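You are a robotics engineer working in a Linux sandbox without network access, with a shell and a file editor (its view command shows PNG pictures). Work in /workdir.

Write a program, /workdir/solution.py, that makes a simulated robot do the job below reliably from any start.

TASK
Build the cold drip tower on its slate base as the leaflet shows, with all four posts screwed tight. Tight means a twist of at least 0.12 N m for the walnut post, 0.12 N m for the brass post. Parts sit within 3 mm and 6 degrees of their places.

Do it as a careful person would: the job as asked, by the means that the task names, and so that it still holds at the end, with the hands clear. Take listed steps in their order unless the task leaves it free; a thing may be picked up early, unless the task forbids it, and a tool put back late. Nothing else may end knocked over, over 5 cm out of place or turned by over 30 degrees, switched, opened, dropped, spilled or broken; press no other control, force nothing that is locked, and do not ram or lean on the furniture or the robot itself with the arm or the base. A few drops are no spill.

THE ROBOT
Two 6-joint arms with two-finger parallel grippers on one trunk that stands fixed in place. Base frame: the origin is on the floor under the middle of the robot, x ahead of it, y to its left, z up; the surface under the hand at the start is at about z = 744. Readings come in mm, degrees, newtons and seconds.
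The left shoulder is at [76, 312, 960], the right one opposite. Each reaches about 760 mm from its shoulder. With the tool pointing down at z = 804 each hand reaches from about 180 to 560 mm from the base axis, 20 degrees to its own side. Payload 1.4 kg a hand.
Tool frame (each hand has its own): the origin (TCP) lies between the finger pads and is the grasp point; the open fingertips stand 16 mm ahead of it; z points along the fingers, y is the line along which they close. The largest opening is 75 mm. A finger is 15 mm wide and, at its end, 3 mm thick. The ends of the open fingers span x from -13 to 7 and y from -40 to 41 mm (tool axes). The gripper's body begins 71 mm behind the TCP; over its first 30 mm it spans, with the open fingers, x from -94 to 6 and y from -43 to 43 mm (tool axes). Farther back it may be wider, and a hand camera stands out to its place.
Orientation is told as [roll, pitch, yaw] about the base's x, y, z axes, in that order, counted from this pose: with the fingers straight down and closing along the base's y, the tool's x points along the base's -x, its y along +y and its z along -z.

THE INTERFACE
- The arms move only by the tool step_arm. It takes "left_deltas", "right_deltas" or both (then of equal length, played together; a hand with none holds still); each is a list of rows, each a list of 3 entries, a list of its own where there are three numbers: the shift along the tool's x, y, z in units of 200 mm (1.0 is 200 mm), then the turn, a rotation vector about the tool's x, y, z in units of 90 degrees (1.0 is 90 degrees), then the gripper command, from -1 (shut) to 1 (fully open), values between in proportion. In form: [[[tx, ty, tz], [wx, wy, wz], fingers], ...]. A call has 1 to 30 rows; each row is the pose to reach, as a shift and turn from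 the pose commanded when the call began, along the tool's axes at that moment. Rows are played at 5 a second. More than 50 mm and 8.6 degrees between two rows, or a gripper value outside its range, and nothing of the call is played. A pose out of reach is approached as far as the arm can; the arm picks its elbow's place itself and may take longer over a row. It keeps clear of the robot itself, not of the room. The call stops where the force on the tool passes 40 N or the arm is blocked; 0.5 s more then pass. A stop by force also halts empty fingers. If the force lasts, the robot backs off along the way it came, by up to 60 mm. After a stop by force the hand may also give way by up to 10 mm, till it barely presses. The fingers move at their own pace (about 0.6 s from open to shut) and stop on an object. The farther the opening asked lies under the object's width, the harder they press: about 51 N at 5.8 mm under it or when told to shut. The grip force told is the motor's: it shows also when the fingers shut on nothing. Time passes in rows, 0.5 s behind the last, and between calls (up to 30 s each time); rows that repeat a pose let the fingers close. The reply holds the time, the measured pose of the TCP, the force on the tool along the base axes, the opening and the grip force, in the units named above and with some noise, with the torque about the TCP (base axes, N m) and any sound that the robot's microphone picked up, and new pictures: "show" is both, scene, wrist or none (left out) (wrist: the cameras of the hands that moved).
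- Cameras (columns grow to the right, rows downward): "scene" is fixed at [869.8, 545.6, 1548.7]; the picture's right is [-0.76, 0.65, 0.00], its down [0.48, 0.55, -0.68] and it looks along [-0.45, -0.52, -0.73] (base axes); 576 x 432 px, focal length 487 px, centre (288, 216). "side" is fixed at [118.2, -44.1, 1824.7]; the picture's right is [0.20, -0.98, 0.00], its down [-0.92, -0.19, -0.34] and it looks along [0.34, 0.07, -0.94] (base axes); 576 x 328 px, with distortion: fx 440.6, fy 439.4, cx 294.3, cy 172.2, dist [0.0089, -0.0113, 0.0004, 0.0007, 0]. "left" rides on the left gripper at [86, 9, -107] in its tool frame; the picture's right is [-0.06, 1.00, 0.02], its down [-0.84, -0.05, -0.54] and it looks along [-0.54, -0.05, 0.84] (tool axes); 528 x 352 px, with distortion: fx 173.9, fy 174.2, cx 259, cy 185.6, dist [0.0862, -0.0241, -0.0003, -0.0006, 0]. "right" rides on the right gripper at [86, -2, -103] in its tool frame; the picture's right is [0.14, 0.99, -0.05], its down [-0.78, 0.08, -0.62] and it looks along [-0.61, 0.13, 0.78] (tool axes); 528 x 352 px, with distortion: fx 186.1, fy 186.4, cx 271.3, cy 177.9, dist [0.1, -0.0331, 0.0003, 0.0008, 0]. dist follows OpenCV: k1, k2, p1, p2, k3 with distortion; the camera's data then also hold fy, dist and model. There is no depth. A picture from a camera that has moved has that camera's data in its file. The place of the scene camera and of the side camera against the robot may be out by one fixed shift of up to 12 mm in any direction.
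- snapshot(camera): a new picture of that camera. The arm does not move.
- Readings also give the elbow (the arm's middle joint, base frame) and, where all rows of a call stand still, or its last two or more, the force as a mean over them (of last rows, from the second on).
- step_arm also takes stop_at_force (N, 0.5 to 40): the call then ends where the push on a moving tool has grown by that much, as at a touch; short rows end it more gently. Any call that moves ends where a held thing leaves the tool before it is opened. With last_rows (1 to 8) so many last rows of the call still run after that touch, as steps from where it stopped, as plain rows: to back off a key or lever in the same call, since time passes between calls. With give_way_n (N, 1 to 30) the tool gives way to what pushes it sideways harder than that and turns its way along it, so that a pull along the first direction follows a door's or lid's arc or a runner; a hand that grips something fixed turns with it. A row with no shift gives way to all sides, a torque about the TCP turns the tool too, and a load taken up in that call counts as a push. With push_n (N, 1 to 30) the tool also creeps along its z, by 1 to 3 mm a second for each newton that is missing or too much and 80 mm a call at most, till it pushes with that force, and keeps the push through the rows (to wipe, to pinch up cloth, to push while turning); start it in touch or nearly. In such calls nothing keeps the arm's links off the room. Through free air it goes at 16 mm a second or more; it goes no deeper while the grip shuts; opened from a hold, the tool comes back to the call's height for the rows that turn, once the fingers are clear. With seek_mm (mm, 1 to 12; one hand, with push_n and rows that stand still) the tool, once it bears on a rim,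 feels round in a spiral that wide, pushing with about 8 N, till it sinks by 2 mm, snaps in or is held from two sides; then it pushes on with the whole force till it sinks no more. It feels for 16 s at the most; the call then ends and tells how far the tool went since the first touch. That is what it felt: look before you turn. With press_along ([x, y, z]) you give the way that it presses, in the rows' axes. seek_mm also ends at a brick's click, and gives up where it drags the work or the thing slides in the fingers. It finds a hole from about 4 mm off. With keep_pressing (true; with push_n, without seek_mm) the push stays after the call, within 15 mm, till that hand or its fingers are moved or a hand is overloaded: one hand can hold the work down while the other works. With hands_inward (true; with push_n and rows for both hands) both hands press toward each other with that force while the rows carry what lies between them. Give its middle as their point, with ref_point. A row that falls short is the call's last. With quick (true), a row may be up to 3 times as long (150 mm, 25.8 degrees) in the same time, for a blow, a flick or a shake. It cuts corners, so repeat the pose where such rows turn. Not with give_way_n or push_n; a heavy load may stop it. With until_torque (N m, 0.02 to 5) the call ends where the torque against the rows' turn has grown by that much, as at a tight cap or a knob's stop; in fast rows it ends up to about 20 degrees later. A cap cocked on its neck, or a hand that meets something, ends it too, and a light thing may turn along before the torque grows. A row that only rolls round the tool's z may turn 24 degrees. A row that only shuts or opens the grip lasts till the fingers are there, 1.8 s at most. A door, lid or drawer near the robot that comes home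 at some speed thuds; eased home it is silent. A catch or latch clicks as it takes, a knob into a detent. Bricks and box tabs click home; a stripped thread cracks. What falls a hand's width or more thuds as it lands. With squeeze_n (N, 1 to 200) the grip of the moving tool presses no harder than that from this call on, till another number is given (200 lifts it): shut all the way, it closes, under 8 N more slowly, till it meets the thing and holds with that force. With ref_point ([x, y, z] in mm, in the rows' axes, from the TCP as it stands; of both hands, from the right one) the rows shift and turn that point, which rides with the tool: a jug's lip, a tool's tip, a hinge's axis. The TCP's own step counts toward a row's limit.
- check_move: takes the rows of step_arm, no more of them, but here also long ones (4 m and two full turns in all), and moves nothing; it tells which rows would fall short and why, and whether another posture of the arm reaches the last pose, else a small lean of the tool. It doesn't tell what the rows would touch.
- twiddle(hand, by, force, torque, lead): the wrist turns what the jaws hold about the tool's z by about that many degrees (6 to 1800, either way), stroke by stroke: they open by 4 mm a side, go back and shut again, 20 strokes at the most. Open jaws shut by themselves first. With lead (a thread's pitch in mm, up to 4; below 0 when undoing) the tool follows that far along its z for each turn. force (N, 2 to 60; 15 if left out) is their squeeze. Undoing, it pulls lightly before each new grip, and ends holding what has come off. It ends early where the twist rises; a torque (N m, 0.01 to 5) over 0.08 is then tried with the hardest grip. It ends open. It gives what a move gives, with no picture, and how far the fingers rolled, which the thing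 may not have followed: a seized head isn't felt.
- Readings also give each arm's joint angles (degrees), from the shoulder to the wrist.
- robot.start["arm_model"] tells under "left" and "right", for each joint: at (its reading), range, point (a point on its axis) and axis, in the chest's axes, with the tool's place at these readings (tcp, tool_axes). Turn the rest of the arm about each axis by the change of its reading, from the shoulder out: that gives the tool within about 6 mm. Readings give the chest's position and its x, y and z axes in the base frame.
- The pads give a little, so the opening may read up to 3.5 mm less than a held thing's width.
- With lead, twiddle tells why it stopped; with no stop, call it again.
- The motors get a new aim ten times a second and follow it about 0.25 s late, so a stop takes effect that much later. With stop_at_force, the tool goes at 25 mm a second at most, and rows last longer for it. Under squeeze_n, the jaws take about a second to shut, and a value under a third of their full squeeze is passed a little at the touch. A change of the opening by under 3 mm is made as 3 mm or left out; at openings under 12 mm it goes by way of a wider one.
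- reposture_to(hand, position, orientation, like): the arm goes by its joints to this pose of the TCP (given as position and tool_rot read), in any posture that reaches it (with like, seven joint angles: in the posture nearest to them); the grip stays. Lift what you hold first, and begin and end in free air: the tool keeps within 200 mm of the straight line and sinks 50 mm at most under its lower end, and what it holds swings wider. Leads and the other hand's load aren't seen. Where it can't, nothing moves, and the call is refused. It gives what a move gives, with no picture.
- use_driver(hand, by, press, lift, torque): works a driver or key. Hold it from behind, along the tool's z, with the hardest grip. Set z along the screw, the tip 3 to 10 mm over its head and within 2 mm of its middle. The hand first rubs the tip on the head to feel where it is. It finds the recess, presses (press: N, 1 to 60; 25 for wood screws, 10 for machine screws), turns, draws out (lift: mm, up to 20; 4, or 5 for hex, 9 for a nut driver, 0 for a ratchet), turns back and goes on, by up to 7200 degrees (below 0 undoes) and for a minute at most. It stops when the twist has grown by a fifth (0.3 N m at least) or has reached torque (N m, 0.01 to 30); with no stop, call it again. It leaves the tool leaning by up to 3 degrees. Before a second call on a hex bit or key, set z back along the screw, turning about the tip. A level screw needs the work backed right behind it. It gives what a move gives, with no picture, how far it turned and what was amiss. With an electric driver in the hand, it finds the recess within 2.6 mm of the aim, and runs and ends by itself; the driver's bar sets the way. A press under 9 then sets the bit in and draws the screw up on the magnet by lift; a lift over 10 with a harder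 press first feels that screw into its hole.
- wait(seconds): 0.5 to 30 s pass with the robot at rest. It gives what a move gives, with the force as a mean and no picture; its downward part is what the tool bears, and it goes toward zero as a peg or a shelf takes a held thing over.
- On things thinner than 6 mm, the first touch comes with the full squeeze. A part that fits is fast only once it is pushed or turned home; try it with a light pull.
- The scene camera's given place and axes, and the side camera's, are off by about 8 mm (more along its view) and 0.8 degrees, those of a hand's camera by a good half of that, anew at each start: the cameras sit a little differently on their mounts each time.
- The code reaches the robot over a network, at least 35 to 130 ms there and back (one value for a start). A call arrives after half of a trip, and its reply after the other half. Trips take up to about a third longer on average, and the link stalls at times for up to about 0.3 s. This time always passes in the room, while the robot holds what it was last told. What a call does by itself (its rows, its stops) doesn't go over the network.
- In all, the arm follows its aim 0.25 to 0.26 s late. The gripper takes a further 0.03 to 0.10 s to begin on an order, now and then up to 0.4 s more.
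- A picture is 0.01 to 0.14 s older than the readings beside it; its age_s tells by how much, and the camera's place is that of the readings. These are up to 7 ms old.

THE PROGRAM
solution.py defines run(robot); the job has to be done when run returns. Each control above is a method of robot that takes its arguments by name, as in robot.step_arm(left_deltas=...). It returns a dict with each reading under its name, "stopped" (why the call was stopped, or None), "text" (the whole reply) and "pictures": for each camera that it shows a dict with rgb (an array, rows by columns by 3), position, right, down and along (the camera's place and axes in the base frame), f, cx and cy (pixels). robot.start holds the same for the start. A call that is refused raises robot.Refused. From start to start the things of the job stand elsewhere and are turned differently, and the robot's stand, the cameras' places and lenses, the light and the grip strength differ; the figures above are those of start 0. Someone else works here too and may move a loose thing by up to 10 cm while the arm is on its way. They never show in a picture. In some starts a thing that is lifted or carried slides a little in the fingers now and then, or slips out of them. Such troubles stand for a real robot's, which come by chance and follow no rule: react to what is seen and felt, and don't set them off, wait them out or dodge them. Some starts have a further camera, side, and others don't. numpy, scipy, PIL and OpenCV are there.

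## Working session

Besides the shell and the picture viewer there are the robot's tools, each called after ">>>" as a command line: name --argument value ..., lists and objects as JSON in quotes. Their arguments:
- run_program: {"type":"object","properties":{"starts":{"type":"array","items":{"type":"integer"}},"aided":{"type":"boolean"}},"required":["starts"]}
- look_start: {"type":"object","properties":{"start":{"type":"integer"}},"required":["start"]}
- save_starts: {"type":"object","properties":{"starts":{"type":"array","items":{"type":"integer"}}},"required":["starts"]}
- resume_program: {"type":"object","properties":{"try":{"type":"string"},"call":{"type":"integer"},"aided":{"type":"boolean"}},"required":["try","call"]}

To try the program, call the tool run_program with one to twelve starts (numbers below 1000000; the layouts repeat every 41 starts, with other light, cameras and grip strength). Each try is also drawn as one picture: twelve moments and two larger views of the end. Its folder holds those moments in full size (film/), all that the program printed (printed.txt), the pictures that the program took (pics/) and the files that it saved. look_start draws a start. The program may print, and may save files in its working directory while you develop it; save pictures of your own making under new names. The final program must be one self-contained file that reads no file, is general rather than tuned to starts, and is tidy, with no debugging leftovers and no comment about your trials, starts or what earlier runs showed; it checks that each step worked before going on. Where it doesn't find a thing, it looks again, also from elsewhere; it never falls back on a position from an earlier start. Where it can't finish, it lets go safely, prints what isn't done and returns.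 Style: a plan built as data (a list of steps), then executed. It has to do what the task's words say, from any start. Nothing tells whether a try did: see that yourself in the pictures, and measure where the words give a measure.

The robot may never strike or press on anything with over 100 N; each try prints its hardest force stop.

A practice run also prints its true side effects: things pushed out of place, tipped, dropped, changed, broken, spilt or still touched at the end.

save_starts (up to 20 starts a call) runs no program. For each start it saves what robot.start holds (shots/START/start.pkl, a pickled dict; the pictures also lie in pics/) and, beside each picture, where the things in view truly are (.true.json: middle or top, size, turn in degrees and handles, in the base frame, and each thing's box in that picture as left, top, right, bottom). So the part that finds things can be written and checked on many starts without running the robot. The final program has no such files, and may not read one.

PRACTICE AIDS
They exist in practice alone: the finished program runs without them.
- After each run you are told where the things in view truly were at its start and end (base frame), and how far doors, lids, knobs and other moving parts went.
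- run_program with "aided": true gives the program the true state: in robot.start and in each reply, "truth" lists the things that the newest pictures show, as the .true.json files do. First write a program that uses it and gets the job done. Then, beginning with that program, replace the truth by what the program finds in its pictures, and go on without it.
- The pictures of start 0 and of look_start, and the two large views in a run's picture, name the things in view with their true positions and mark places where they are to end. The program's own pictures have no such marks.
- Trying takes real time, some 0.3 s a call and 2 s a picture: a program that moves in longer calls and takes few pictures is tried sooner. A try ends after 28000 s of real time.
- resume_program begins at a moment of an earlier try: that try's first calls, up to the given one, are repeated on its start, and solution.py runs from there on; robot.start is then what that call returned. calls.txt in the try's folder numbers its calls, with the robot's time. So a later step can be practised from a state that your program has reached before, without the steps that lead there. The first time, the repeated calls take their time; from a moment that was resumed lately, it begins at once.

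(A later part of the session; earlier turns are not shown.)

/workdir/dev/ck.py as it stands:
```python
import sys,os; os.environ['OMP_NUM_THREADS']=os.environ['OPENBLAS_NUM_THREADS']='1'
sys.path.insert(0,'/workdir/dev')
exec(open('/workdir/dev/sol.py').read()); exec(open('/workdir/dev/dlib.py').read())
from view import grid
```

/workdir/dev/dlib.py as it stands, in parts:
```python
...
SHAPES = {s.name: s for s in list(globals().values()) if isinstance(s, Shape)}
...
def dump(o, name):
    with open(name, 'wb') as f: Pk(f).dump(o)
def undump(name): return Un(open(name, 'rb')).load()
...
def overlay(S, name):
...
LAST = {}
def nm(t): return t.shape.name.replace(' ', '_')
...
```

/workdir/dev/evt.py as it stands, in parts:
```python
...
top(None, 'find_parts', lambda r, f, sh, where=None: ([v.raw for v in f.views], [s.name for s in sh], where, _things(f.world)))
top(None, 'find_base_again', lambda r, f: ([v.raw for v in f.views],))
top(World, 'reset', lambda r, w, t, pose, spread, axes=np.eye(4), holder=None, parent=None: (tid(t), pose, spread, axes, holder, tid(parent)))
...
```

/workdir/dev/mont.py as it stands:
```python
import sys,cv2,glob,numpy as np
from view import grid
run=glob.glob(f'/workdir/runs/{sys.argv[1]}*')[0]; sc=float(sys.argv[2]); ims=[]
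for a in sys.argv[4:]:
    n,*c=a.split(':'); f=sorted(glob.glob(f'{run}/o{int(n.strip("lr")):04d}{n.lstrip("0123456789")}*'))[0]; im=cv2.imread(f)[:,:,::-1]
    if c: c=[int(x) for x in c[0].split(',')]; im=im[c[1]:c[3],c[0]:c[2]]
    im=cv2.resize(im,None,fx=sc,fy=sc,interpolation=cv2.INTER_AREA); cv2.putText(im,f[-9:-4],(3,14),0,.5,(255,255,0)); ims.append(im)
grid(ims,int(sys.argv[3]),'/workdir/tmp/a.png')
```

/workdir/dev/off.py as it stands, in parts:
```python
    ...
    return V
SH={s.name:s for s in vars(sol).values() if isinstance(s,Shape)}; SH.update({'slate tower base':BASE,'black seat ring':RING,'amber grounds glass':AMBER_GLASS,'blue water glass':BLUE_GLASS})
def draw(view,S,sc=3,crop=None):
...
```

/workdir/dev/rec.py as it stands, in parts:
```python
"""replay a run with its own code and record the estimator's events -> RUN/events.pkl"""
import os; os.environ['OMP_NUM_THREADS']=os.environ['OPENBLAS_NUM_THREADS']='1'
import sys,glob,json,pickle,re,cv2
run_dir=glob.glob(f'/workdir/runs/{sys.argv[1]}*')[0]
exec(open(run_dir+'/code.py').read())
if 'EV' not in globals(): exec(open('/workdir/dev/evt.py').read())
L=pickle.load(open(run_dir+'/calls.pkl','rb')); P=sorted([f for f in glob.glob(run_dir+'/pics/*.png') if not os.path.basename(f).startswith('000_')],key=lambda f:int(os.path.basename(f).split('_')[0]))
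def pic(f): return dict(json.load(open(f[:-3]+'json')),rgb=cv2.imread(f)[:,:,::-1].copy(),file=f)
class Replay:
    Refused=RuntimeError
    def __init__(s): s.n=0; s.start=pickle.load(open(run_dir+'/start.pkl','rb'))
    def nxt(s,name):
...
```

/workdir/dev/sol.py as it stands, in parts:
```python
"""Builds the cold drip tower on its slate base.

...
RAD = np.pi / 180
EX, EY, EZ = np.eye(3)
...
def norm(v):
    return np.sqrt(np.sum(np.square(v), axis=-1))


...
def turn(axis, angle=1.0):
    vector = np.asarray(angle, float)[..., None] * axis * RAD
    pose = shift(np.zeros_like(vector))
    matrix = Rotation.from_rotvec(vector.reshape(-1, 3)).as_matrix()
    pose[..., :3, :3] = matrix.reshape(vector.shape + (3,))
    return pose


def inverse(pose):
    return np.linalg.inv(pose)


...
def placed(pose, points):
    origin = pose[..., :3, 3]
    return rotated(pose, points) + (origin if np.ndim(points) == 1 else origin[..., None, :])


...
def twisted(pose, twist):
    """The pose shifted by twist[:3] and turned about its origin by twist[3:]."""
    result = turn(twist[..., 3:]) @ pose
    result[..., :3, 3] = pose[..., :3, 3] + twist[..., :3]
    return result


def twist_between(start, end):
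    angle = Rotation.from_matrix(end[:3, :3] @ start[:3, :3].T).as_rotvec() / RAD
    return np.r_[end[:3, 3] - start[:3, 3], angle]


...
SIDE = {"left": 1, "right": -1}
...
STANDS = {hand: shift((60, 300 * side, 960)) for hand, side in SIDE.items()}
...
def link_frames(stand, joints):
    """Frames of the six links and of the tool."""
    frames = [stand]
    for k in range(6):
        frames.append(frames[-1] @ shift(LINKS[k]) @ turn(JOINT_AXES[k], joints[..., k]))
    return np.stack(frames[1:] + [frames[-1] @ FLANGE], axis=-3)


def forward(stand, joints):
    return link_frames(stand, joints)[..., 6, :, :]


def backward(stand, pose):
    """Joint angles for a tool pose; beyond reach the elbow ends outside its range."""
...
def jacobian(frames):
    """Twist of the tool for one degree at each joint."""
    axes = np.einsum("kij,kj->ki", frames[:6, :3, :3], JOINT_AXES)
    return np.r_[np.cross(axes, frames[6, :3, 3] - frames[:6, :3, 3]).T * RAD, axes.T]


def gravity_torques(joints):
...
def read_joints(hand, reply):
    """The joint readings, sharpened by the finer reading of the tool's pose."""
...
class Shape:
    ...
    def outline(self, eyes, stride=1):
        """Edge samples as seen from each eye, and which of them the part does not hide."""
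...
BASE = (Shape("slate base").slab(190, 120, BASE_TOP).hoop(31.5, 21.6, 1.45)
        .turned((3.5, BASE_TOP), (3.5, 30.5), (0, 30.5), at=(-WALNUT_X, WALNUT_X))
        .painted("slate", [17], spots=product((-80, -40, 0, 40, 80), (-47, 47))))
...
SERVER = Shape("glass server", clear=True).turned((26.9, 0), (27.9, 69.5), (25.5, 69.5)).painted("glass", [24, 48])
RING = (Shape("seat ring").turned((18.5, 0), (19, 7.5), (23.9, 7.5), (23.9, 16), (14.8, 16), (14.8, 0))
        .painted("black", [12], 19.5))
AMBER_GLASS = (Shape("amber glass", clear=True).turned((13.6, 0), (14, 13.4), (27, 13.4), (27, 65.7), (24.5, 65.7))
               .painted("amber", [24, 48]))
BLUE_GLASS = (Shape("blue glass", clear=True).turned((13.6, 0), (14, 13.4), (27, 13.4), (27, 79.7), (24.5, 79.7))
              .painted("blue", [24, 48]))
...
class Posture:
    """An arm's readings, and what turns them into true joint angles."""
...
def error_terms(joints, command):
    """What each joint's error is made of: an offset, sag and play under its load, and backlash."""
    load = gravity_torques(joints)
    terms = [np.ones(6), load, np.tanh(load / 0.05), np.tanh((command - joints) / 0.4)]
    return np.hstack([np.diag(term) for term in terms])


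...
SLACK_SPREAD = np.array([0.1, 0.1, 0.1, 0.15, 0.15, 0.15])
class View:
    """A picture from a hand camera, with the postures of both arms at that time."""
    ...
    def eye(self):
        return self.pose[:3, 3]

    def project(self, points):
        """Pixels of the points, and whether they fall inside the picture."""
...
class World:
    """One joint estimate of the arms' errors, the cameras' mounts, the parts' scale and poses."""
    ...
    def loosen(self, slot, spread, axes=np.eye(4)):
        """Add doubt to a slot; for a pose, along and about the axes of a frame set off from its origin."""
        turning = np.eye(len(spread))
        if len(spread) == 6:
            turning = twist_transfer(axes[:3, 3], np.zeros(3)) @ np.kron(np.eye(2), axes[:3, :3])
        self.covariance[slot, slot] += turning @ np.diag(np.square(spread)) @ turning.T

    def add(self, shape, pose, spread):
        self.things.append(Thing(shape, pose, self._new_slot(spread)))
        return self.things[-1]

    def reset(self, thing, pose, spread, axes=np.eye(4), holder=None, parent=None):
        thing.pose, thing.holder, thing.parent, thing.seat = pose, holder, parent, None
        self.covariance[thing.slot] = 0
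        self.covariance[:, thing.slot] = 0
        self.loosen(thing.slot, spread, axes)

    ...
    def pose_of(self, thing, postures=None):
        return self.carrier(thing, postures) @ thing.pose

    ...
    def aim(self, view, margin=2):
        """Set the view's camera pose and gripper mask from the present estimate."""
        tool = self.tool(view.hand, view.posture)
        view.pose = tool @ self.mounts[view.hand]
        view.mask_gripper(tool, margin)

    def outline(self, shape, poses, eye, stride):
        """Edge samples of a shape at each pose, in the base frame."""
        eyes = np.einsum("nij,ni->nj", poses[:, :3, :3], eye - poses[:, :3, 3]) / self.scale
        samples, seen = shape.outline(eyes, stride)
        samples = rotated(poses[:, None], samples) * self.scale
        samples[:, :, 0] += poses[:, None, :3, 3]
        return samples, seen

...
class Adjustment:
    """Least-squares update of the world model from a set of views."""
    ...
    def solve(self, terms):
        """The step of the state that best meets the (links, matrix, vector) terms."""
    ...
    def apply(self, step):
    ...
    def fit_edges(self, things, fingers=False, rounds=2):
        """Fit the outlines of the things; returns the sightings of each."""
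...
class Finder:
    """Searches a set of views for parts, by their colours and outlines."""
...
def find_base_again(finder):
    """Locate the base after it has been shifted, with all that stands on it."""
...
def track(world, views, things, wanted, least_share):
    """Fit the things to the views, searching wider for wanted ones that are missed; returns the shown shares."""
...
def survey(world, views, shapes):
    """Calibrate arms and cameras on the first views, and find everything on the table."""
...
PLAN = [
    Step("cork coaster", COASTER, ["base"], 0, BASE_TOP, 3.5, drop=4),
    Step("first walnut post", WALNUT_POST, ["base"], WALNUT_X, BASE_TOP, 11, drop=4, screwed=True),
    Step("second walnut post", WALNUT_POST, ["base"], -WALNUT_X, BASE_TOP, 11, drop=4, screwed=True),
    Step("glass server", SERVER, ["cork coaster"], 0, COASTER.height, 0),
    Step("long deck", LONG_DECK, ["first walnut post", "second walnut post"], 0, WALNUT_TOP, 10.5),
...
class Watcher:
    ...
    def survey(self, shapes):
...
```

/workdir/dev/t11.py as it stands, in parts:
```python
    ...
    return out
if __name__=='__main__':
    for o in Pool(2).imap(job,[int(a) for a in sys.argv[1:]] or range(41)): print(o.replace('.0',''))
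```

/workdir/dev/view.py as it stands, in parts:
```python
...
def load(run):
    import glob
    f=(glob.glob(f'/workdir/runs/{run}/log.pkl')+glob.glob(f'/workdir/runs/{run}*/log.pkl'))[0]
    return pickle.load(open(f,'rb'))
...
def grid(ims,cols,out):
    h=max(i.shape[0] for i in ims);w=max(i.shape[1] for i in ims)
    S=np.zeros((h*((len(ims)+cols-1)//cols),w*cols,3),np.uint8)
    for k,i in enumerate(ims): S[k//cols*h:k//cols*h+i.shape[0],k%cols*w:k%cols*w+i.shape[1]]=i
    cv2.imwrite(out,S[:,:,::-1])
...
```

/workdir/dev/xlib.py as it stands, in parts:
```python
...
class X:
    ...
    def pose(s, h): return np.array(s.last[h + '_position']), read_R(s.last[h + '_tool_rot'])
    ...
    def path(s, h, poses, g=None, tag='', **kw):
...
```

```bash
cd /workdir && cat > dev/est.py <<'E'
"""replay a run's estimator events with the present code"""
from ck import *
import json,copy as _c
cv2.setNumThreads(1)
TN={'slate base':'slate tower base','seat ring':'black seat ring','amber glass':'amber grounds glass','blue glass':'blue water glass'}
class Rep:
    def __init__(s,run,fresh=False):
        s.dir=glob.glob(f'/workdir/runs/{run}*')[0]; s.ev=pickle.load(open(s.dir+'/events.pkl','rb')); s.fresh=fresh
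        s.P=sorted([f for f in glob.glob(s.dir+'/pics/*.png') if not os.path.basename(f).startswith('000_')],key=lambda f:int(os.path.basename(f).split('_')[0]))
        s.start=pickle.load(open(s.dir+'/start.pkl','rb')); s.w=World(s.start); s.last={}; s.T={}
    def posture(s,h,raw):
        old=s.last.get(h)
        if old is not None and old.n==raw[0]: return old
        p=Posture(raw[1],raw[2],error_terms(raw[1],raw[3]),np.zeros(6)); p.n=raw[0]; p.command=raw[3]
        if old is not None: p.slack=old.slack*np.exp(-(norm(p.joints-old.joints)/25)**2)
        s.last[h]=p; return p
    def view(s,raw):
        f=s.P[raw[1]]; v=View(raw[0],dict(json.load(open(f[:-3]+'json')),rgb=cv2.imread(f)[:,:,::-1].copy()),{h:s.posture(h,r) for h,r in raw[2].items()}); s.w.aim(v); return v
    def sync(s,old):
        w=s.w; B=w.base.pose@inverse([p for i,n,p,*_ in old if n=='slate base'][0])
        for i,n,p,holder,parent,seat in old:
            if i not in s.T:
                c=[t for t in w.things if t.shape.name==n and t not in s.T.values() and norm((t.pose-B@p)[:3,3])<15]
                s.T[i]=c[0] if c else w.add(SHAPES[n],B@p,(1,1,1,1,1,1))
            s.T[i].seat=seat or None
        w.things=[s.T[i] for i,*_ in old]
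    def play(s,upto=1e9):
        for name,n,a in s.ev:
            w=s.w
            if n>upto: return
            if name=='survey':
                f=s.dir+'/survey.pkl'
                if s.fresh or not os.path.exists(f):
                    s.V=[s.view(r) for r in a[0]]; survey(w,s.V,[p.shape for p in PLAN]); dump(w,f)
                else: s.w=w=undump(f)
                w.covariance*=4
                if w.base.pose[0,0]<0: w.base.pose=w.base.pose@turn(EZ,180)
            elif name=='track':
                s.sync(a[5]); V=[s.view(r) for r in a[0]]; wanted=[s.T[i] for i in a[2]]
                s.before=[t.pose for t in wanted]; s.args=(w,V,[s.T[i] for i in a[1]],wanted,a[3])
                if n==upto: return
                r=track(*s.args); yield n,V,wanted,r,{s.T[i]:v for i,v in a[4].items()},a[6]
            elif name=='reset' and a[0] in s.T: w.reset(s.T[a[0]],*a[1:5],parent=s.T.get(a[5]))
            elif name=='loosen' and a[0] in s.T: w.loosen(s.T[a[0]].slot,*a[1:])
            elif name=='find_base_again': find_base_again(Finder(w,[s.view(r) for r in a[0]]))
    def err(s,t,V,truth):
        w=s.w; g=lambda t:placed(w.pose_of(t,V[0].postures),EZ*t.shape.height*w.scale/2)
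        b=[x['centre'] for x in truth or [] if x['name']==TN['slate base']]
        if not b: return None
        e=[g(t)-g(w.base)-np.subtract(x['centre'],b[0]) for x in truth if x['name']==TN.get(t.shape.name,t.shape.name)]
        e=min(e,key=norm,default=None); return e if e is not None and norm(e)<25 else None
def per_view(V,wanted):
    return ' '.join(nm(t)[:9]+'='+'/'.join(''.join(f'{x.support:.2f}'[1:] for x in LAST['S'].get(t,[]) if x.view is v) or '-' for v in V) for t in wanted)
if __name__=='__main__':
    R=Rep(sys.argv[1],'fresh' in sys.argv); lo,hi=int(sys.argv[2]),int(sys.argv[3]); os.makedirs('/workdir/runs/off',exist_ok=True)
    for n,V,wanted,r,old,truth in R.play(hi+.5):
        if n>=lo:
            e=R.err(wanted[0],V,truth); overlay(LAST['S'],f'/workdir/runs/off/o{n:04d}')
            print(n,''.join(v.hand[0] for v in V),per_view(V,wanted+[R.w.base]*(R.w.base not in wanted)),'' if e is None else e.round(1),*[v.posture.slack.round(1) for v in V if 'slack' in sys.argv])
E
time python3 dev/est.py 016_start69 0 225 slack | awk 'NR<12 || NR>42' | sed 's/  */ /g'
```

```text
56 r cork_coas=.97 slate_bas=.69 [-0.6 1.9 -0.6] [ 0. -0. 0. -0. -0. 0.]
59 r cork_coas=.75 slate_bas=.96 [ 0.8 2.4 -0.6] [ 0. -0. -0. 0.1 -0. 0. ]
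62 r cork_coas=.76 slate_bas=.82 [ 1.1 2.7 -0.6] [ 0.1 -0.1 -0. 0.1 -0.1 0.1]
67 r cork_coas=.90 slate_bas=.90 [0.1 1.7 1. ] [-0.1 0. -0. -0. -0. -0. ]
70 l slate_bas=.80 [0. 0. 0.] [ 0. 0.1 -0.1 -0.2 0. 0.1]
73 rl cork_coas=.85/.32 slate_bas=.91/.77 [ 1.9 -0.5 -0.3] [-0.1 -0. 0. -0. -0. -0.2] [ 0. 0. -0. -0.1 0. 0. ]
76 rl cork_coas=.85/.47 slate_bas=.88/.67 [ 1.5 -1.5 -0.4] [ 0.1 -0. -0. -0. -0. -0.2] [-0.1 0. -0. -0.1 0. 0. ]
79 rl cork_coas=.84/.56 slate_bas=.89/.65 [ 1.9 -1. -0.3] [ 0.1 -0. -0. -0. -0. -0.1] [-0.1 0. -0. -0.1 0. 0. ]
82 rl cork_coas=.85/.54 slate_bas=.90/.65 [ 2.1 -1.1 0.1] [ 0.1 0. 0. -0. 0. -0.1] [-0. 0. -0. -0. 0. -0.]
85 rl cork_coas=.85/.63 slate_bas=.88/.67 [ 2.2 -1.4 -0.6] [-0. 0. -0. -0. 0. -0.] [-0.1 0. 0. -0. 0.1 0. ]
88 rl cork_coas=.81/.65 slate_bas=.90/.65 [ 1.9 -0.9 -0.7] [ 0. -0. 0. -0. -0. -0.1] [ 0. 0. -0. -0. 0. -0.]
185 rl cork_coas=.91/.83 slate_bas=.94/.87 [-0.8 0.9 3.8] [-0. 0. 0. 0. 0. -0.] [ 0. -0. -0. 0. -0. 0.]
188 rl cork_coas=.92/.53 slate_bas=.94/.85 [-0.8 0. 3.3] [ 0.1 -0. 0. 0. 0. -0. ] [ 0. -0. -0. 0. -0. -0.]
192 rl cork_coas=.80/.84 slate_bas=.93/.85 [ 0.4 -0.2 0.2] [ 0. 0.1 0. -0.1 -0. 0. ] [-0. 0. 0. -0. 0. -0.]
196 l walnut_po=.93 slate_bas=- [-0. -0.1 0. -0. -0.1 0.2]
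199 l walnut_po=.91 slate_bas=- [ 0. 0.1 0. -0. -0. -0. ]
202 l walnut_po=.95 slate_bas=- [ 0.1 -0. -0. 0. -0.1 -0. ]
206 l walnut_po=.97 slate_bas=- [-0. -0. 0. 0. -0. -0.]
208 r slate_bas=.72 [0. 0. 0.] [-0. 0.1 -0. -0.1 -0. 0.2]
211 lr walnut_po=.93/.35 slate_bas=.44/.73 [ 0.1 -0. 0. -0.1 0. -0. ] [-0. 0. -0.1 -0.1 -0.1 0. ]
214 lr walnut_po=.92/.38 slate_bas=.50/.73 [ 0.1 -0. 0. -0. -0.1 -0.1] [-0.1 0. -0.1 -0. -0.1 0.1]
217 lr walnut_po=.91/.35 slate_bas=.58/.73 [ 0. -0. 0. -0.1 -0.1 -0. ] [-0.1 -0. -0.1 -0. -0.1 0.1]
220 lr walnut_po=.91/.28 slate_bas=.60/.70 [ 0.1 -0. 0. -0. -0.1 -0.3] [-0.1 0. 0. -0.1 -0. 0.1]
223 lr walnut_po=.90/.28 slate_bas=.62/.70 [ 0.1 -0.1 -0. 0. -0. -0.3] [-0.1 0. 0. -0.1 -0. 0.1]
real	0m47.111s
user	0m43.861s
sys	0m2.213s
```

```bash
cd /workdir && cat > dev/t14.py <<'E'
from est import *
for run in sys.argv[1:]:
    R=Rep(run); L=pickle.load(open(R.dir+'/calls.pkl','rb')); last=None
    for i,(n,kw,o) in enumerate(L):
        b=[(x['centre'],x['yaw']) for x in o.get('truth') or [] if x['name']=='slate tower base']
        if b and b!=last and i<400: print(i+1,b,end=' '); last=b
    print()
    w=undump(R.dir+'/c0054.pkl').world; T=L[1][2]['truth']; A=[];B=[];N=[]
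    for x in T:
        c=[placed(t.pose,EZ*t.shape.height*w.scale/2) for t in w.things if TN.get(t.shape.name,t.shape.name)==x['name']]
        if c: A.append(min(c,key=lambda p:norm(p-x['centre']))); B.append(x['centre']); N.append(x['name'])
    A=np.array(A);B=np.array(B); r=Rotation.align_vectors(B-B.mean(0),A-A.mean(0))[0]; E=r.apply(A-A.mean(0))-(B-B.mean(0))
    print('shift',(A-B).mean(0),'rot',r.as_rotvec()/RAD,'scale',norm(A-A.mean(0)).sum()/norm(B-B.mean(0)).sum(),w.scale,T[0]['size'][0]/190,'rms',E.std(0))
    for h in SIDE: print(h,w.errors[h].reshape(4,6).round(2).tolist(),twist_between(STANDS[h],w.stands[h]))
E
python3 dev/t14.py 016_start69 016_start52 016_start81 016_start43 2>&1 | tail -20; python3 dev/mont.py off 0.5 2 208r 211l 211r 76l
```

```text
1 [([416.0, -78.0, 763.0], 97.0)] 
shift [ 4.84 -2.27  1.83] rot [ 0.   -0.12  0.36] scale 0.9940139739857795 0.9341809327145972 0.9473684210526315 rms [0.45 1.65 0.52]
left [[-0.19, -0.56, 1.08, -5.66, -0.2, 1.85], [0.0, 0.12, 0.03, 0.18, 0.29, 0.0], [0.0, -0.01, 0.01, 0.01, 0.04, 0.0], [-0.18, 0.01, -0.08, -0.16, -0.14, -0.2]] [-11.14  -3.97   3.41  -0.11  -1.18  -0.  ]
right [[-0.4, 0.16, 0.27, 1.8, -0.95, -0.86], [0.0, 0.05, -0.04, 0.58, 0.01, 0.0], [0.0, 0.0, 0.0, 0.07, 0.09, 0.0], [-0.21, -0.04, 0.02, -0.08, -0.14, -0.15]] [11.96  4.16 -2.13  0.03 -0.86 -0.01]
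1 [([376.0, 96.0, 751.0], 92.0)] 120 [([376.0, 95.0, 751.0], 92.0)] 
shift [0.59 5.64 0.84] rot [ 0.02 -0.21 -0.82] scale 0.9962739504097093 1.0449590830105564 1.0578947368421052 rms [0.4  1.19 0.68]
left [[0.15, -0.73, 0.46, 1.48, 2.14, -1.12], [0.0, 0.08, 0.01, 0.36, 0.16, -0.0], [0.0, -0.01, 0.0, 0.23, 0.14, -0.0], [-0.17, -0.06, -0.02, -0.09, -0.11, -0.09]] [ 6.89 -1.3  -2.74  0.   -0.64  0.01]
right [[0.55, 0.1, -0.46, -2.14, 1.28, 1.06], [0.0, 0.06, 0.04, 0.18, 0.17, 0.0], [0.0, 0.0, -0.0, -0.0, 0.14, 0.0], [-0.17, 0.01, -0.03, -0.1, -0.11, -0.08]] [-3.27 -0.96 -0.73 -0.15 -0.96  0.01]
1 [([446.0, 39.0, 762.0], 170.0)] 143 [([446.0, 38.0, 762.0], 170.0)] 
shift [4.33 1.84 0.73] rot [ 0.09  0.02 -0.28] scale 0.9972865914733566 1.0594352340562372 1.0736842105263158 rms [0.21 0.76 0.67]
left [[-0.56, -0.76, -0.43, -1.03, 3.1, -2.44], [0.0, 0.08, 0.07, 0.21, 0.28, -0.0], [0.0, -0.01, -0.0, 0.03, 0.08, -0.0], [-0.19, -0.05, -0.06, -0.1, -0.11, -0.07]] [-1.77 -2.35 -2.5  -0.05 -0.49 -0.02]
right [[0.71, -0.12, -0.11, -0.29, -1.83, -0.33], [0.0, 0.05, 0.04, 0.26, 0.34, 0.0], [0.0, -0.0, -0.0, -0.01, 0.11, 0.0], [-0.26, -0.06, -0.07, -0.13, -0.09, -0.03]] [ 5.42  3.74 -3.28  0.03 -0.97  0.02]
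Traceback (most recent call last):
  File "/workdir/dev/t14.py", line 3, in <module>
    R=Rep(run); L=pickle.load(open(R.dir+'/calls.pkl','rb')); last=None
  File "/workdir/dev/est.py", line 8, in __init__
    s.dir=glob.glob(f'/workdir/runs/{run}*')[0]; s.ev=pickle.load(open(s.dir+'/events.pkl','rb')); s.fresh=fresh
                                                                  ~~~~^^^^^^^^^^^^^^^^^^^^^^^^^^
FileNotFoundError: [Errno 2] No such file or directory: '/workdir/runs/016_start43/events.pkl'
```

View /workdir/tmp/a.png

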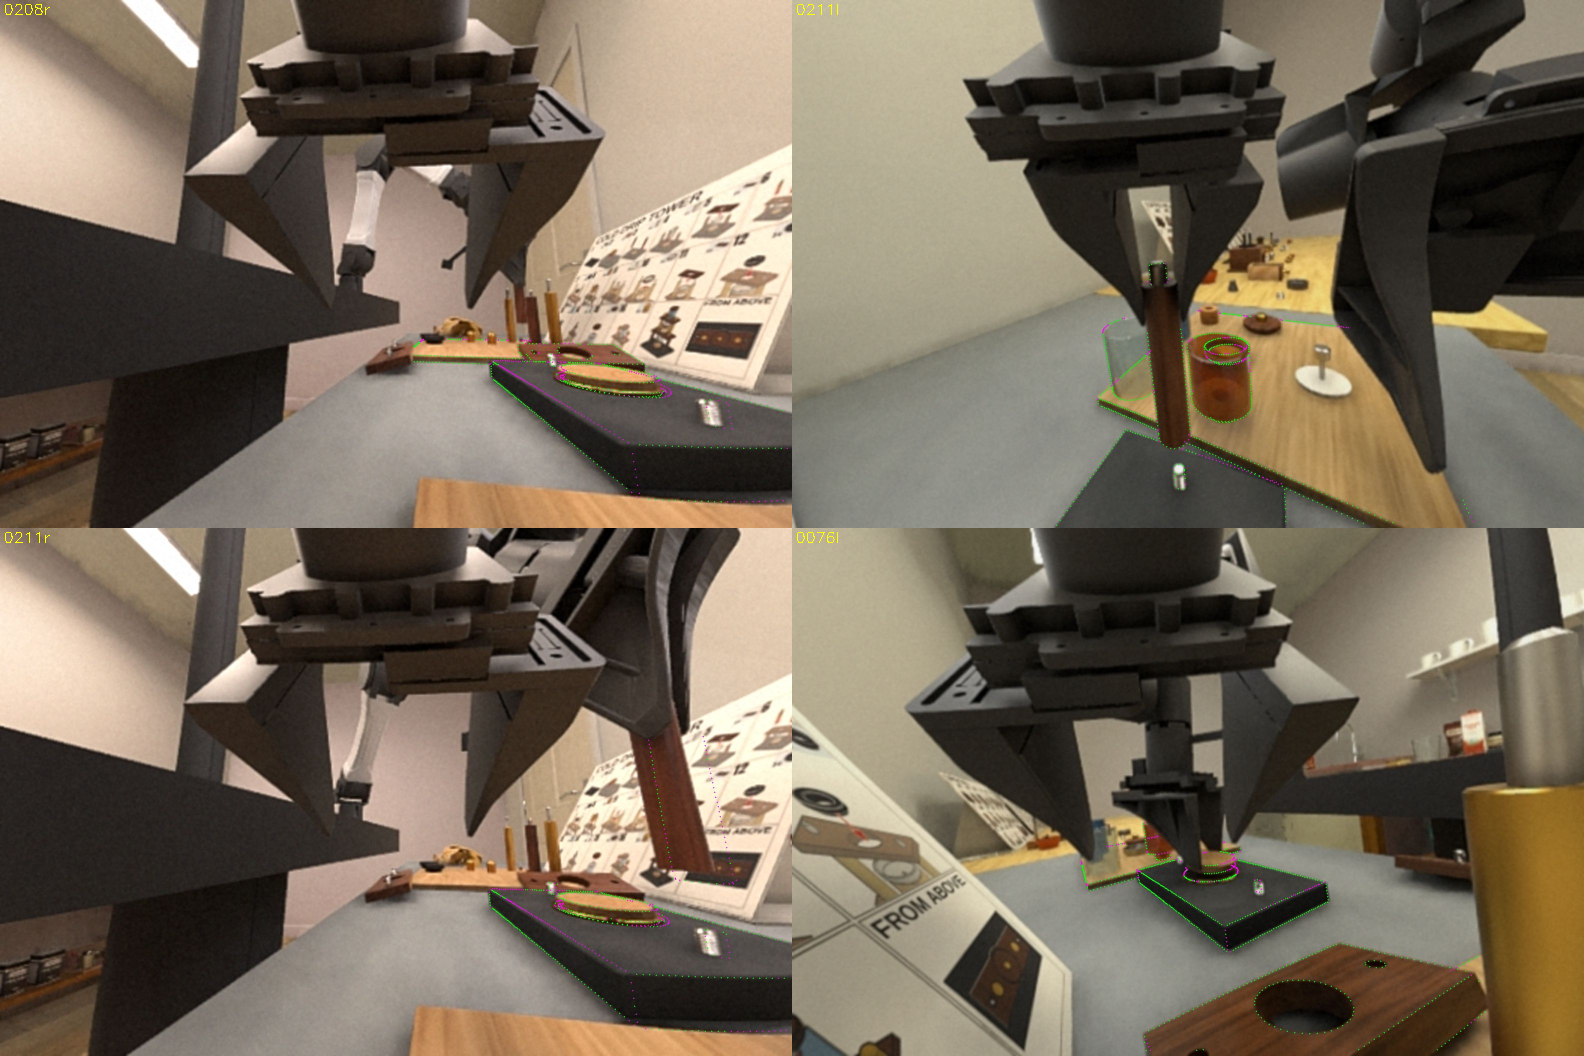

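```bash
cd /workdir && python3 - <<'E'
s=open('dev/est.py').read()
s=s.replace("if __name__=='__main__':\n","exec(os.environ.get('X',''))\nif __name__=='__main__':\n")
open('dev/est.py','w').write(s)
E
X="SLACK_SPREAD*=8" python3 dev/est.py 016_start69 0 290 slack | awk 'NR<9 || (NR>43&&NR<54) || NR>66' | sed 's/  */ /g'; python3 dev/mont.py off 0.5 2 208r 211l 214r 76l
```

```text
56 r cork_coas=.97 slate_bas=.70 [-0.7 2.2 -0.8] [ 0.1 -0.5 0.7 -0.6 -0. 0.4]
59 r cork_coas=.76 slate_bas=.96 [ 0.6 2.8 -0.8] [ 0.1 -0.2 -0. 0.3 -0.1 0.3]
62 r cork_coas=.73 slate_bas=.79 [-0.3 2.9 -0.5] [ 0.1 0. -0.4 0.7 0. -0.1]
67 r cork_coas=.90 slate_bas=.89 [0.5 2. 0.8] [ 0. -0.1 -0. 0.2 -0.1 0.1]
70 l slate_bas=.75 [0. 0. 0.] [ 0. 0.7 -1.2 0.2 -0.1 0.3]
73 rl cork_coas=.87/.56 slate_bas=.91/.76 [-0. 0.8 3. ] [-0.2 -0.5 0.7 -0.3 -0.1 -0.4] [ 0. 0.4 -0.5 -0.3 -0. 0.2]
76 rl cork_coas=.86/.56 slate_bas=.88/.80 [-0.6 0. 3.3] [ 0. -0.6 0.7 -0.4 -0.2 -0.5] [ 0.1 0.4 -0.5 -0.3 -0.1 0.1]
79 rl cork_coas=.91/.64 slate_bas=.90/.79 [-0.7 0.7 3.9] [ 0. -0.5 0.6 -0.4 -0.2 -0.5] [ 0.1 0.3 -0.3 -0.4 -0.1 0.1]
188 rl cork_coas=.93/.51 slate_bas=.94/.86 [-0.8 0.1 3.2] [ 0.2 -0.1 -0. 0.1 0. 0. ] [-0. -0.1 -0.2 0.2 0.1 -0.1]
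192 rl cork_coas=.95/.86 slate_bas=.94/.85 [0.3 2. 1.1] [ 0.2 0. 0.1 -0.2 0. 0. ] [-0. -0. -0.1 0. 0.1 -0.1]
196 l walnut_po=.93 slate_bas=- [ 0. -0.6 0.8 -0.7 -0.2 0.3]
199 l walnut_po=.91 slate_bas=- [ 0.1 0.1 -0.1 0.1 -0.1 -0. ]
202 l walnut_po=.95 slate_bas=- [ 0.2 -0.1 -0.2 0.3 -0.3 0.2]
206 l walnut_po=.97 slate_bas=- [ 0. -0.2 0.1 0.2 -0.1 -0. ]
208 r slate_bas=.71 [0. 0. 0.] [ 0.7 1.1 -0.9 -0.5 0.3 1. ]
211 lr walnut_po=.94/.93 slate_bas=.61/.71 [ 0.2 -0.9 0.7 0.3 -0.2 0.2] [ 0.4 1.2 -1.1 0. 0.1 -0. ]
214 lr walnut_po=.92/.89 slate_bas=.65/.71 [ 0.3 -0.3 -0.2 0.7 -0.5 0.4] [ 0.6 1.2 -1.1 0. 0.1 -0.1]
217 lr walnut_po=.91/.89 slate_bas=.65/.72 [ 0.2 -0.6 0.2 0.5 -0.3 0.2] [ 0.6 1. -0.9 -0.3 0.1 0.1]
259 lr walnut_po=.89/.81 slate_bas=.77/.70 [-0. -0.2 -0.1 0.3 0.2 -0.1] [ 0.4 0.5 -0.3 -0.4 0.1 0. ]
262 lr walnut_po=.90/.87 slate_bas=.81/.72 [ 0. -0. -0.3 0.4 0.1 -0.2] [ 0.4 0.6 -0.5 0.1 -0. -0.3]
265 lr walnut_po=.89/.90 slate_bas=.76/.70 [ 0.1 -0. -0.2 0.2 0.1 -0.1] [ 0.2 0.5 -0.4 0. 0.1 -0.4]
268 lr walnut_po=.91/.84 slate_bas=.63/.72 [ 0.1 -0.2 -0.1 0.4 0.1 -0.1] [ 0.3 0.8 -0.4 -0.4 0.2 -0.4]
272 r slate_bas=.73 [0. 0. 0.] [ 0.1 -0.1 -0.2 0.5 -0.3 0.3]
275 lr walnut_po=.90/.90 slate_bas=.76/.72 [-0.1 -0.3 0.8 -0.8 0.5 -0. ] [ 0.4 0.1 -0.8 0.6 -0.6 0.9]
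278 lr walnut_po=.95/.86 slate_bas=.80/.71 [-0.2 -0.2 0.5 -0.5 0.6 -0.2] [ 0.4 0.1 -0.8 0.6 -0.6 0.9]
281 lr walnut_po=.94/.90 slate_bas=.80/.71 [-0.1 -0.2 0.4 -0.4 0.3 0. ] [ 0.3 0.1 -0.8 0.6 -0.6 1.1]
284 lr walnut_po=.89/.87 slate_bas=.77/.72 [-0.1 -0.2 0.6 -0.7 0.6 -0. ] [ 0.2 0.3 -0.9 0.8 -0.5 0.6]
287 lr walnut_po=.91/.81 slate_bas=.76/.71 [-0.1 -0.2 0.4 -0.5 0.7 -0.2] [ 0.2 0.2 -0.8 0.7 -0.5 0.7]
290 lr walnut_po=.94/.81 slate_bas=.76/.74 [-0.2 0. -0. -0.1 0.8 -0.2] [ 0.2 0.2 -0.8 0.8 -0.5 0.5]
```

View /workdir/tmp/a.png

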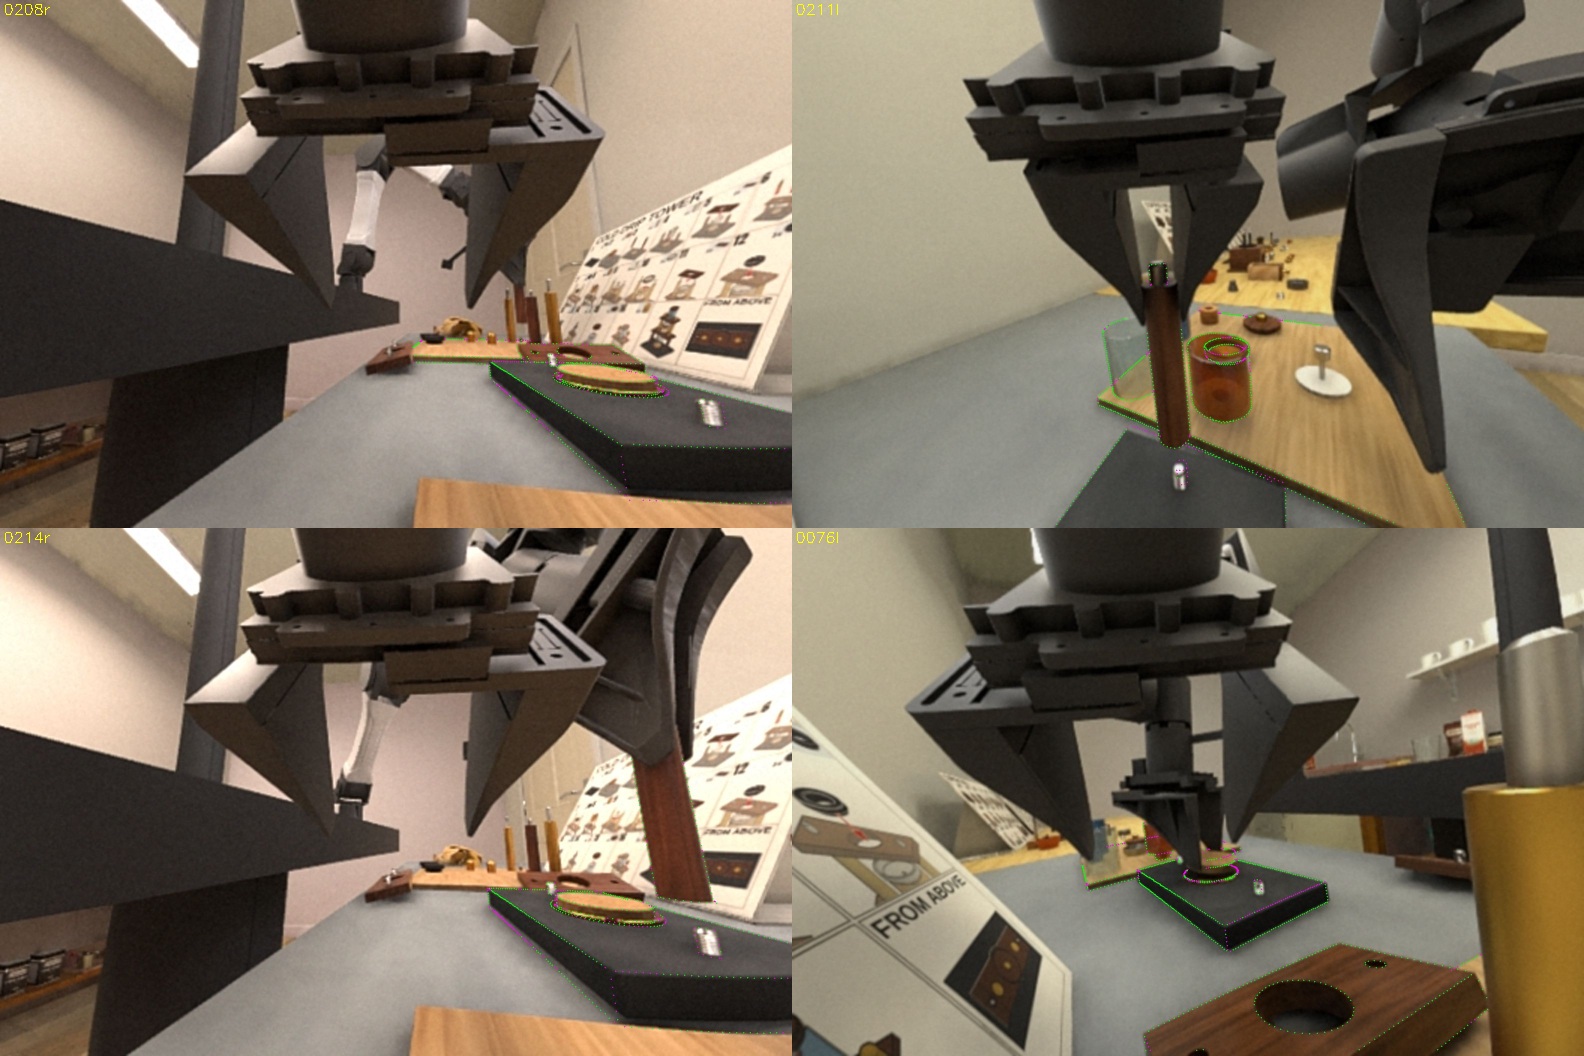

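```bash
cd /workdir && cat > dev/t15.py <<'E'
from est import *
R=Rep(sys.argv[1]); n=int(sys.argv[2]); list(R.play(n)); w,V,things,wanted,least=R.args; v=V[int(sys.argv[3])]
dump((w,v),'/workdir/tmp/one.pkl')
E
python3 dev/t15.py 016_start69 208 0; cat > dev/t16.py <<'E'
from est import *
w,v=undump('/workdir/tmp/one.pkl'); w.aim(v); rng=np.random.default_rng(0); print(v.posture.joints,v.posture.command-v.posture.joints,v.lens,v.focus,v.centre)
def draw(sc=5):
    im=cv2.resize(v.rgb,None,fx=sc,fy=sc,interpolation=cv2.INTER_CUBIC); im=(255*(im/255)**.6).astype(np.uint8)
    s,seen=w.outline(BASE,w.base.pose[None],v.eye,1)
    for p in v.project(s[seen][:,0])[0]: cv2.circle(im,tuple(np.rint((p+.5)*sc-.5).astype(int).tolist()),1,(0,255,0),-1)
    return np.ascontiguousarray(im[::-1,::-1][220*sc:340*sc,310*sc:])
ims=[draw()]; B=w.base.pose; C=w.covariance.copy(); res=[]; s0=w.scale
for k in range(40):
    w.covariance=C*1e-4; w.scale=s0; w.reset(w.base,twisted(B,rng.normal(size=6)*(3,3,2,.4,.4,.8)),(2,2,2,1,1,1)); v.posture.slack=np.zeros(6); SLACK_SPREAD[:]=1e-3
    S=Adjustment(w,[v]).fit_edges([w.base],rounds=3); res.append((S[w.base][0].support,k,w.base.pose))
res.sort(reverse=True)
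for r in res[:6]: print(round(r[0],2),twist_between(B,r[2]))
w.base.pose=res[0][2]; ims.append(draw()); grid(ims,1,'/workdir/tmp/a.png')
E
python3 dev/t16.py
```

```text
[   0.71   11.39   50.17   37.11   59.2  -100.4 ] [ 0.24  0.87  0.29 -0.85  1.56 -1.03] [ 0.07 -0.02 -0.   -0.    0.  ] [164.2 164.1] [257.5 168.6]
0.78 [-2.87 -5.81  3.36 -0.12  0.92  0.46]
0.77 [-2.47 -5.14  3.19 -0.06  0.84  0.59]
0.77 [-2.61 -5.76  3.31 -0.14  0.88  0.43]
0.77 [-2.47 -5.77  3.2  -0.23  0.68  0.24]
0.76 [-2.89 -6.31  3.51 -0.18  1.    0.33]
0.76 [-2.72 -5.93  3.46 -0.11  0.95  0.44]
```

View /workdir/tmp/a.png

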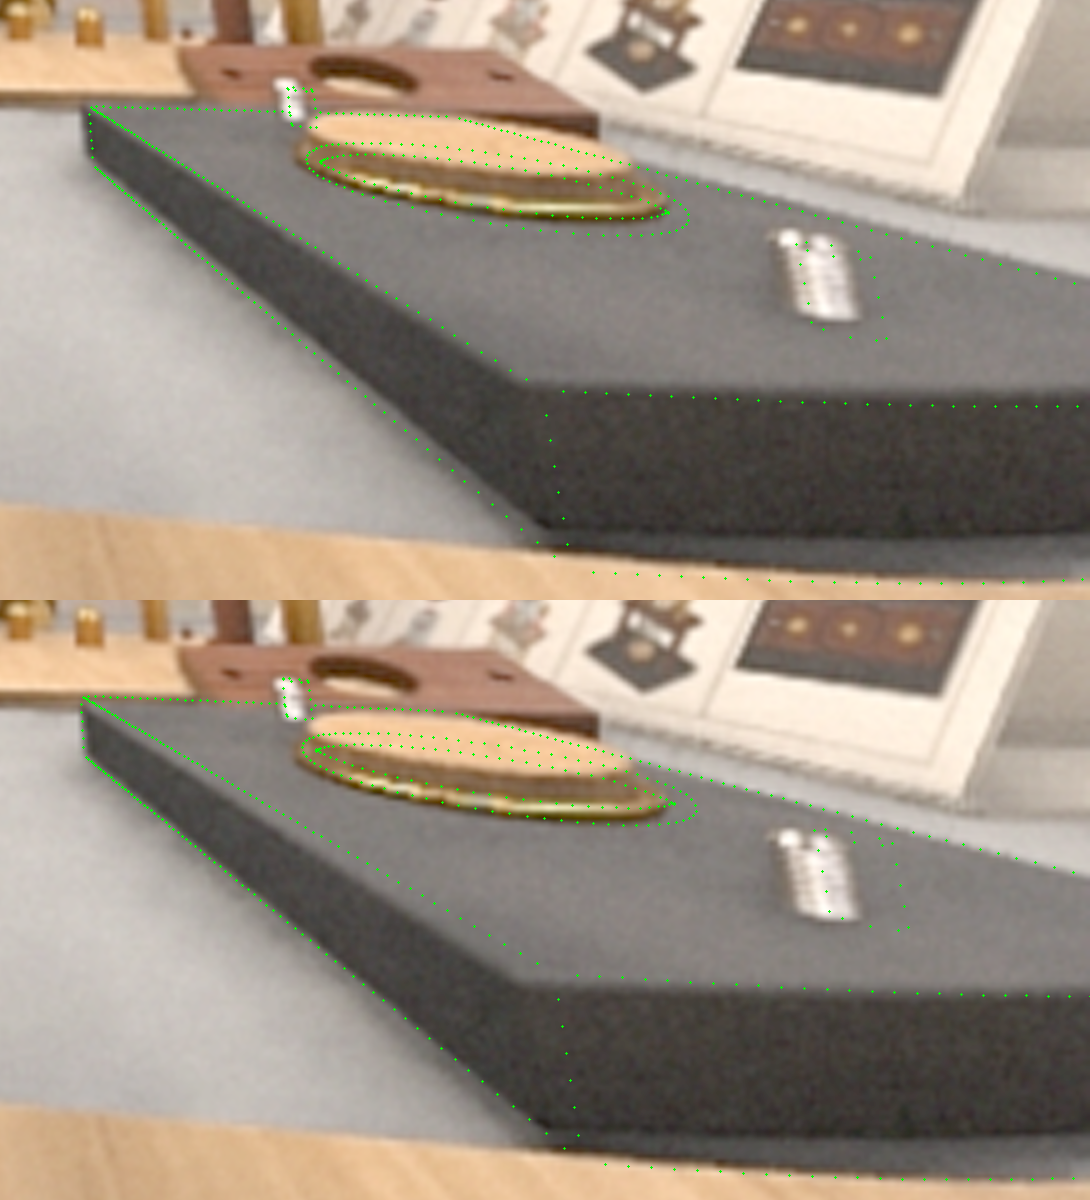

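```bash
cd /workdir && cat > dev/tr.py <<'E'
"""tr.py RUN name calls... : true centre of a thing relative to the base's foot centre"""
import sys,glob,pickle,numpy as np
L=pickle.load(open(glob.glob(f'/workdir/runs/{sys.argv[1]}*')[0]+'/calls.pkl','rb')); T={}
for i,(n,kw,o) in enumerate(L):
    now={}
    for x in o.get('truth') or []: now.setdefault(x['name'],[]).append(x)
    T.update(now)
    if str(i+1) in sys.argv[3:]:
        b=T['slate tower base'][0]
        print(i+1,*[f"{k[-9:]}{'' if k in now else '(old)'} {np.subtract(x['centre'],b['centre'])[:2].astype(int).tolist()} z{[int(z-b['foot_top_z'][0]) for z in x['foot_top_z']]} t{x['tilt']}" for k in T if any(s in k for s in sys.argv[2].split(',')) for x in T[k]])
E
python3 dev/tr.py 016_start69 coaster 82 85 94 103 112 121 130 146 155 164 188 192; python3 dev/tr.py 016_start81 filter,amber,ring,long,server,coaster 885 933 937 941 950; cat > dev/t17.py <<'E'
from ck import *
def rows(run):
    d=glob.glob(f'/workdir/runs/{run}*')[0]; L=pickle.load(open(d+'/calls.pkl','rb')); b=undump(d+'/c0054.pkl'); cmd=dict(b.arms.commands); out=[]; q0={h:b.arms.postures[h].joints for h in SIDE}
    for i,(n,kw,o) in enumerate(L):
        if i<54 or n!='step_arm': continue
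        h=[k for k in kw if 'deltas' in k][0][:-7]
        if o['stopped'] or 'out of reach' in o['text']: break
        T=forward(STANDS[h],cmd[h]); C=backward(STANDS[h],np.array([T@twisted(np.eye(4),np.r_[np.array(a)*200,np.array(b)*90]) for a,b,c in kw[h+'_deltas']])); q=read_joints(h,o)
        J=jacobian(link_frames(STANDS[h],q)); tau=J[:3].T@o[h+'_ft_force']/RAD/1000+J[3:].T@o[h+'_torque']
        out.append(dict(n=i+1,h=h,c0=cmd[h],C=C,q0=q0[h],q=q,tau=tau,t=o['time']-L[i-1][2]['time'])); cmd[h]=C[-1]; q0[h]=q
    return out
if __name__=='__main__':
  for run in sys.argv[1:]:
    R=rows(run)
    for h in SIDE:
        r=[x for x in R if x['h']==h]; e=np.array([x['C'][-1]-x['q'] for x in r]); tau=np.array([x['tau'] for x in r]); g=np.array([gravity_torques(x['q']) for x in r])
        co=[np.linalg.lstsq(np.c_[e[:,j],g[:,j]],tau[:,j],rcond=None)[0] for j in range(6)]
        print(run,h,len(r),'K Nm/deg',-np.array(co)[:,0],'g',np.array(co)[:,1],'res',np.array([np.std(tau[:,j]-np.c_[e[:,j],g[:,j]]@co[j]) for j in range(6)]))
        mv=[x for x in r if len(x['C'])>4 and norm(x['C'][-1]-x['C'][-2])<1e-4]
        for j in range(6):
            D=np.array([(np.sign(x['C'][-1,j]-x['C'][-4,j]),x['C'][-1,j]-x['q'][j],gravity_torques(x['q'])[j]) for x in mv if abs(x['C'][-1,j]-x['C'][-4,j])>.5 and abs(x['q'][j]-x['q0'][j])>2])
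            if len(D)>8:
                A=np.c_[D[:,0],D[:,0]*abs(D[:,2]),D[:,2]]; c=np.linalg.solve(A.T@A+np.eye(3)*.3,A.T@D[:,1]); print('   j',j,len(D),'drag,drag/load,droop/load',c.round(3).tolist(),'res',np.std(D[:,1]-A@c).round(2),'load',D[:,2].min().round(1),D[:,2].max().round(1))
E
python3 dev/t17.py 016_start81 016_start69
```

```text
82 k coaster [-2, 1] z[25, 40] t5
85 k coaster [3, 2] z[21, 35] t4
94 k coaster [1, 2] z[21, 33] t3
103 k coaster [-1, 5] z[21, 33] t2
112 k coaster [-1, 4] z[22, 34] t3
121 k coaster [1, 4] z[22, 34] t3
130 k coaster [-1, 5] z[21, 34] t3
146 k coaster [4, 1] z[21, 31] t1
155 k coaster [4, 3] z[21, 31] t1
164 k coaster [3, 3] z[21, 32] t3
188 k coaster [1, 1] z[20, 30] t1
192 k coaster [0, 0] z[19, 28] t0
885 k coaster [0, 0] z[21, 31] t0 ss server [-1, 0] z[31, 106] t0 long deck [0, 0] z[124, 149] t0 seat ring [-126, -140] z[11, 28] t0 seat ring [-1, 1] z[129, 146] t0 nds glass [-1, 1] z[131, 202] t0 te filter [-134, 285] z[11, 55] t0
933 k coaster [0, 0] z[21, 31] t0 ss server [-1, 0] z[31, 106] t0 long deck [0, 0] z[124, 149] t0 seat ring [-126, -140] z[11, 28] t0 seat ring [0, 0] z[129, 146] t0 nds glass [1, 0] z[131, 202] t0 te filter [2, 0] z[150, 194] t0
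937 k coaster [0, 0] z[21, 31] t0 ss server [-1, 0] z[31, 106] t0 long deck [0, 0] z[124, 149] t0 seat ring [-126, -140] z[11, 28] t0 seat ring [0, 0] z[129, 146] t0 nds glass [1, 0] z[131, 202] t0 te filter [2, 0] z[150, 194] t0
941 k coaster [0, 0] z[21, 31] t0 ss server [-1, 0] z[31, 106] t0 long deck [0, 0] z[124, 149] t0 seat ring [-126, -140] z[11, 28] t0 seat ring [0, 0] z[129, 146] t0 nds glass [1, 0] z[131, 202] t0 te filter [2, 0] z[150, 194] t0
950 k coaster [0, 0] z[21, 31] t0 ss server [-1, 0] z[31, 106] t0 long deck [0, 0] z[124, 149] t0 seat ring [-126, -140] z[11, 28] t0 seat ring [0, 0] z[129, 146] t0 nds glass [1, 0] z[131, 202] t0 te filter [2, -1] z[150, 194] t0Traceback (most recent call last):
  File "/workdir/dev/t17.py", line 14, in <module>
    R=rows(run)
  File "/workdir/dev/t17.py", line 10, in rows
    out.append(dict(n=i+1,h=h,c0=cmd[h],C=C,q0=q0[h],q=q,tau=tau,t=o['time']-L[i-1][2]['time'])); cmd[h]=C[-1]; q0[h]=q
                                                                             ~~~~~~~~~^^^^^^^^
KeyError: 'time'
```

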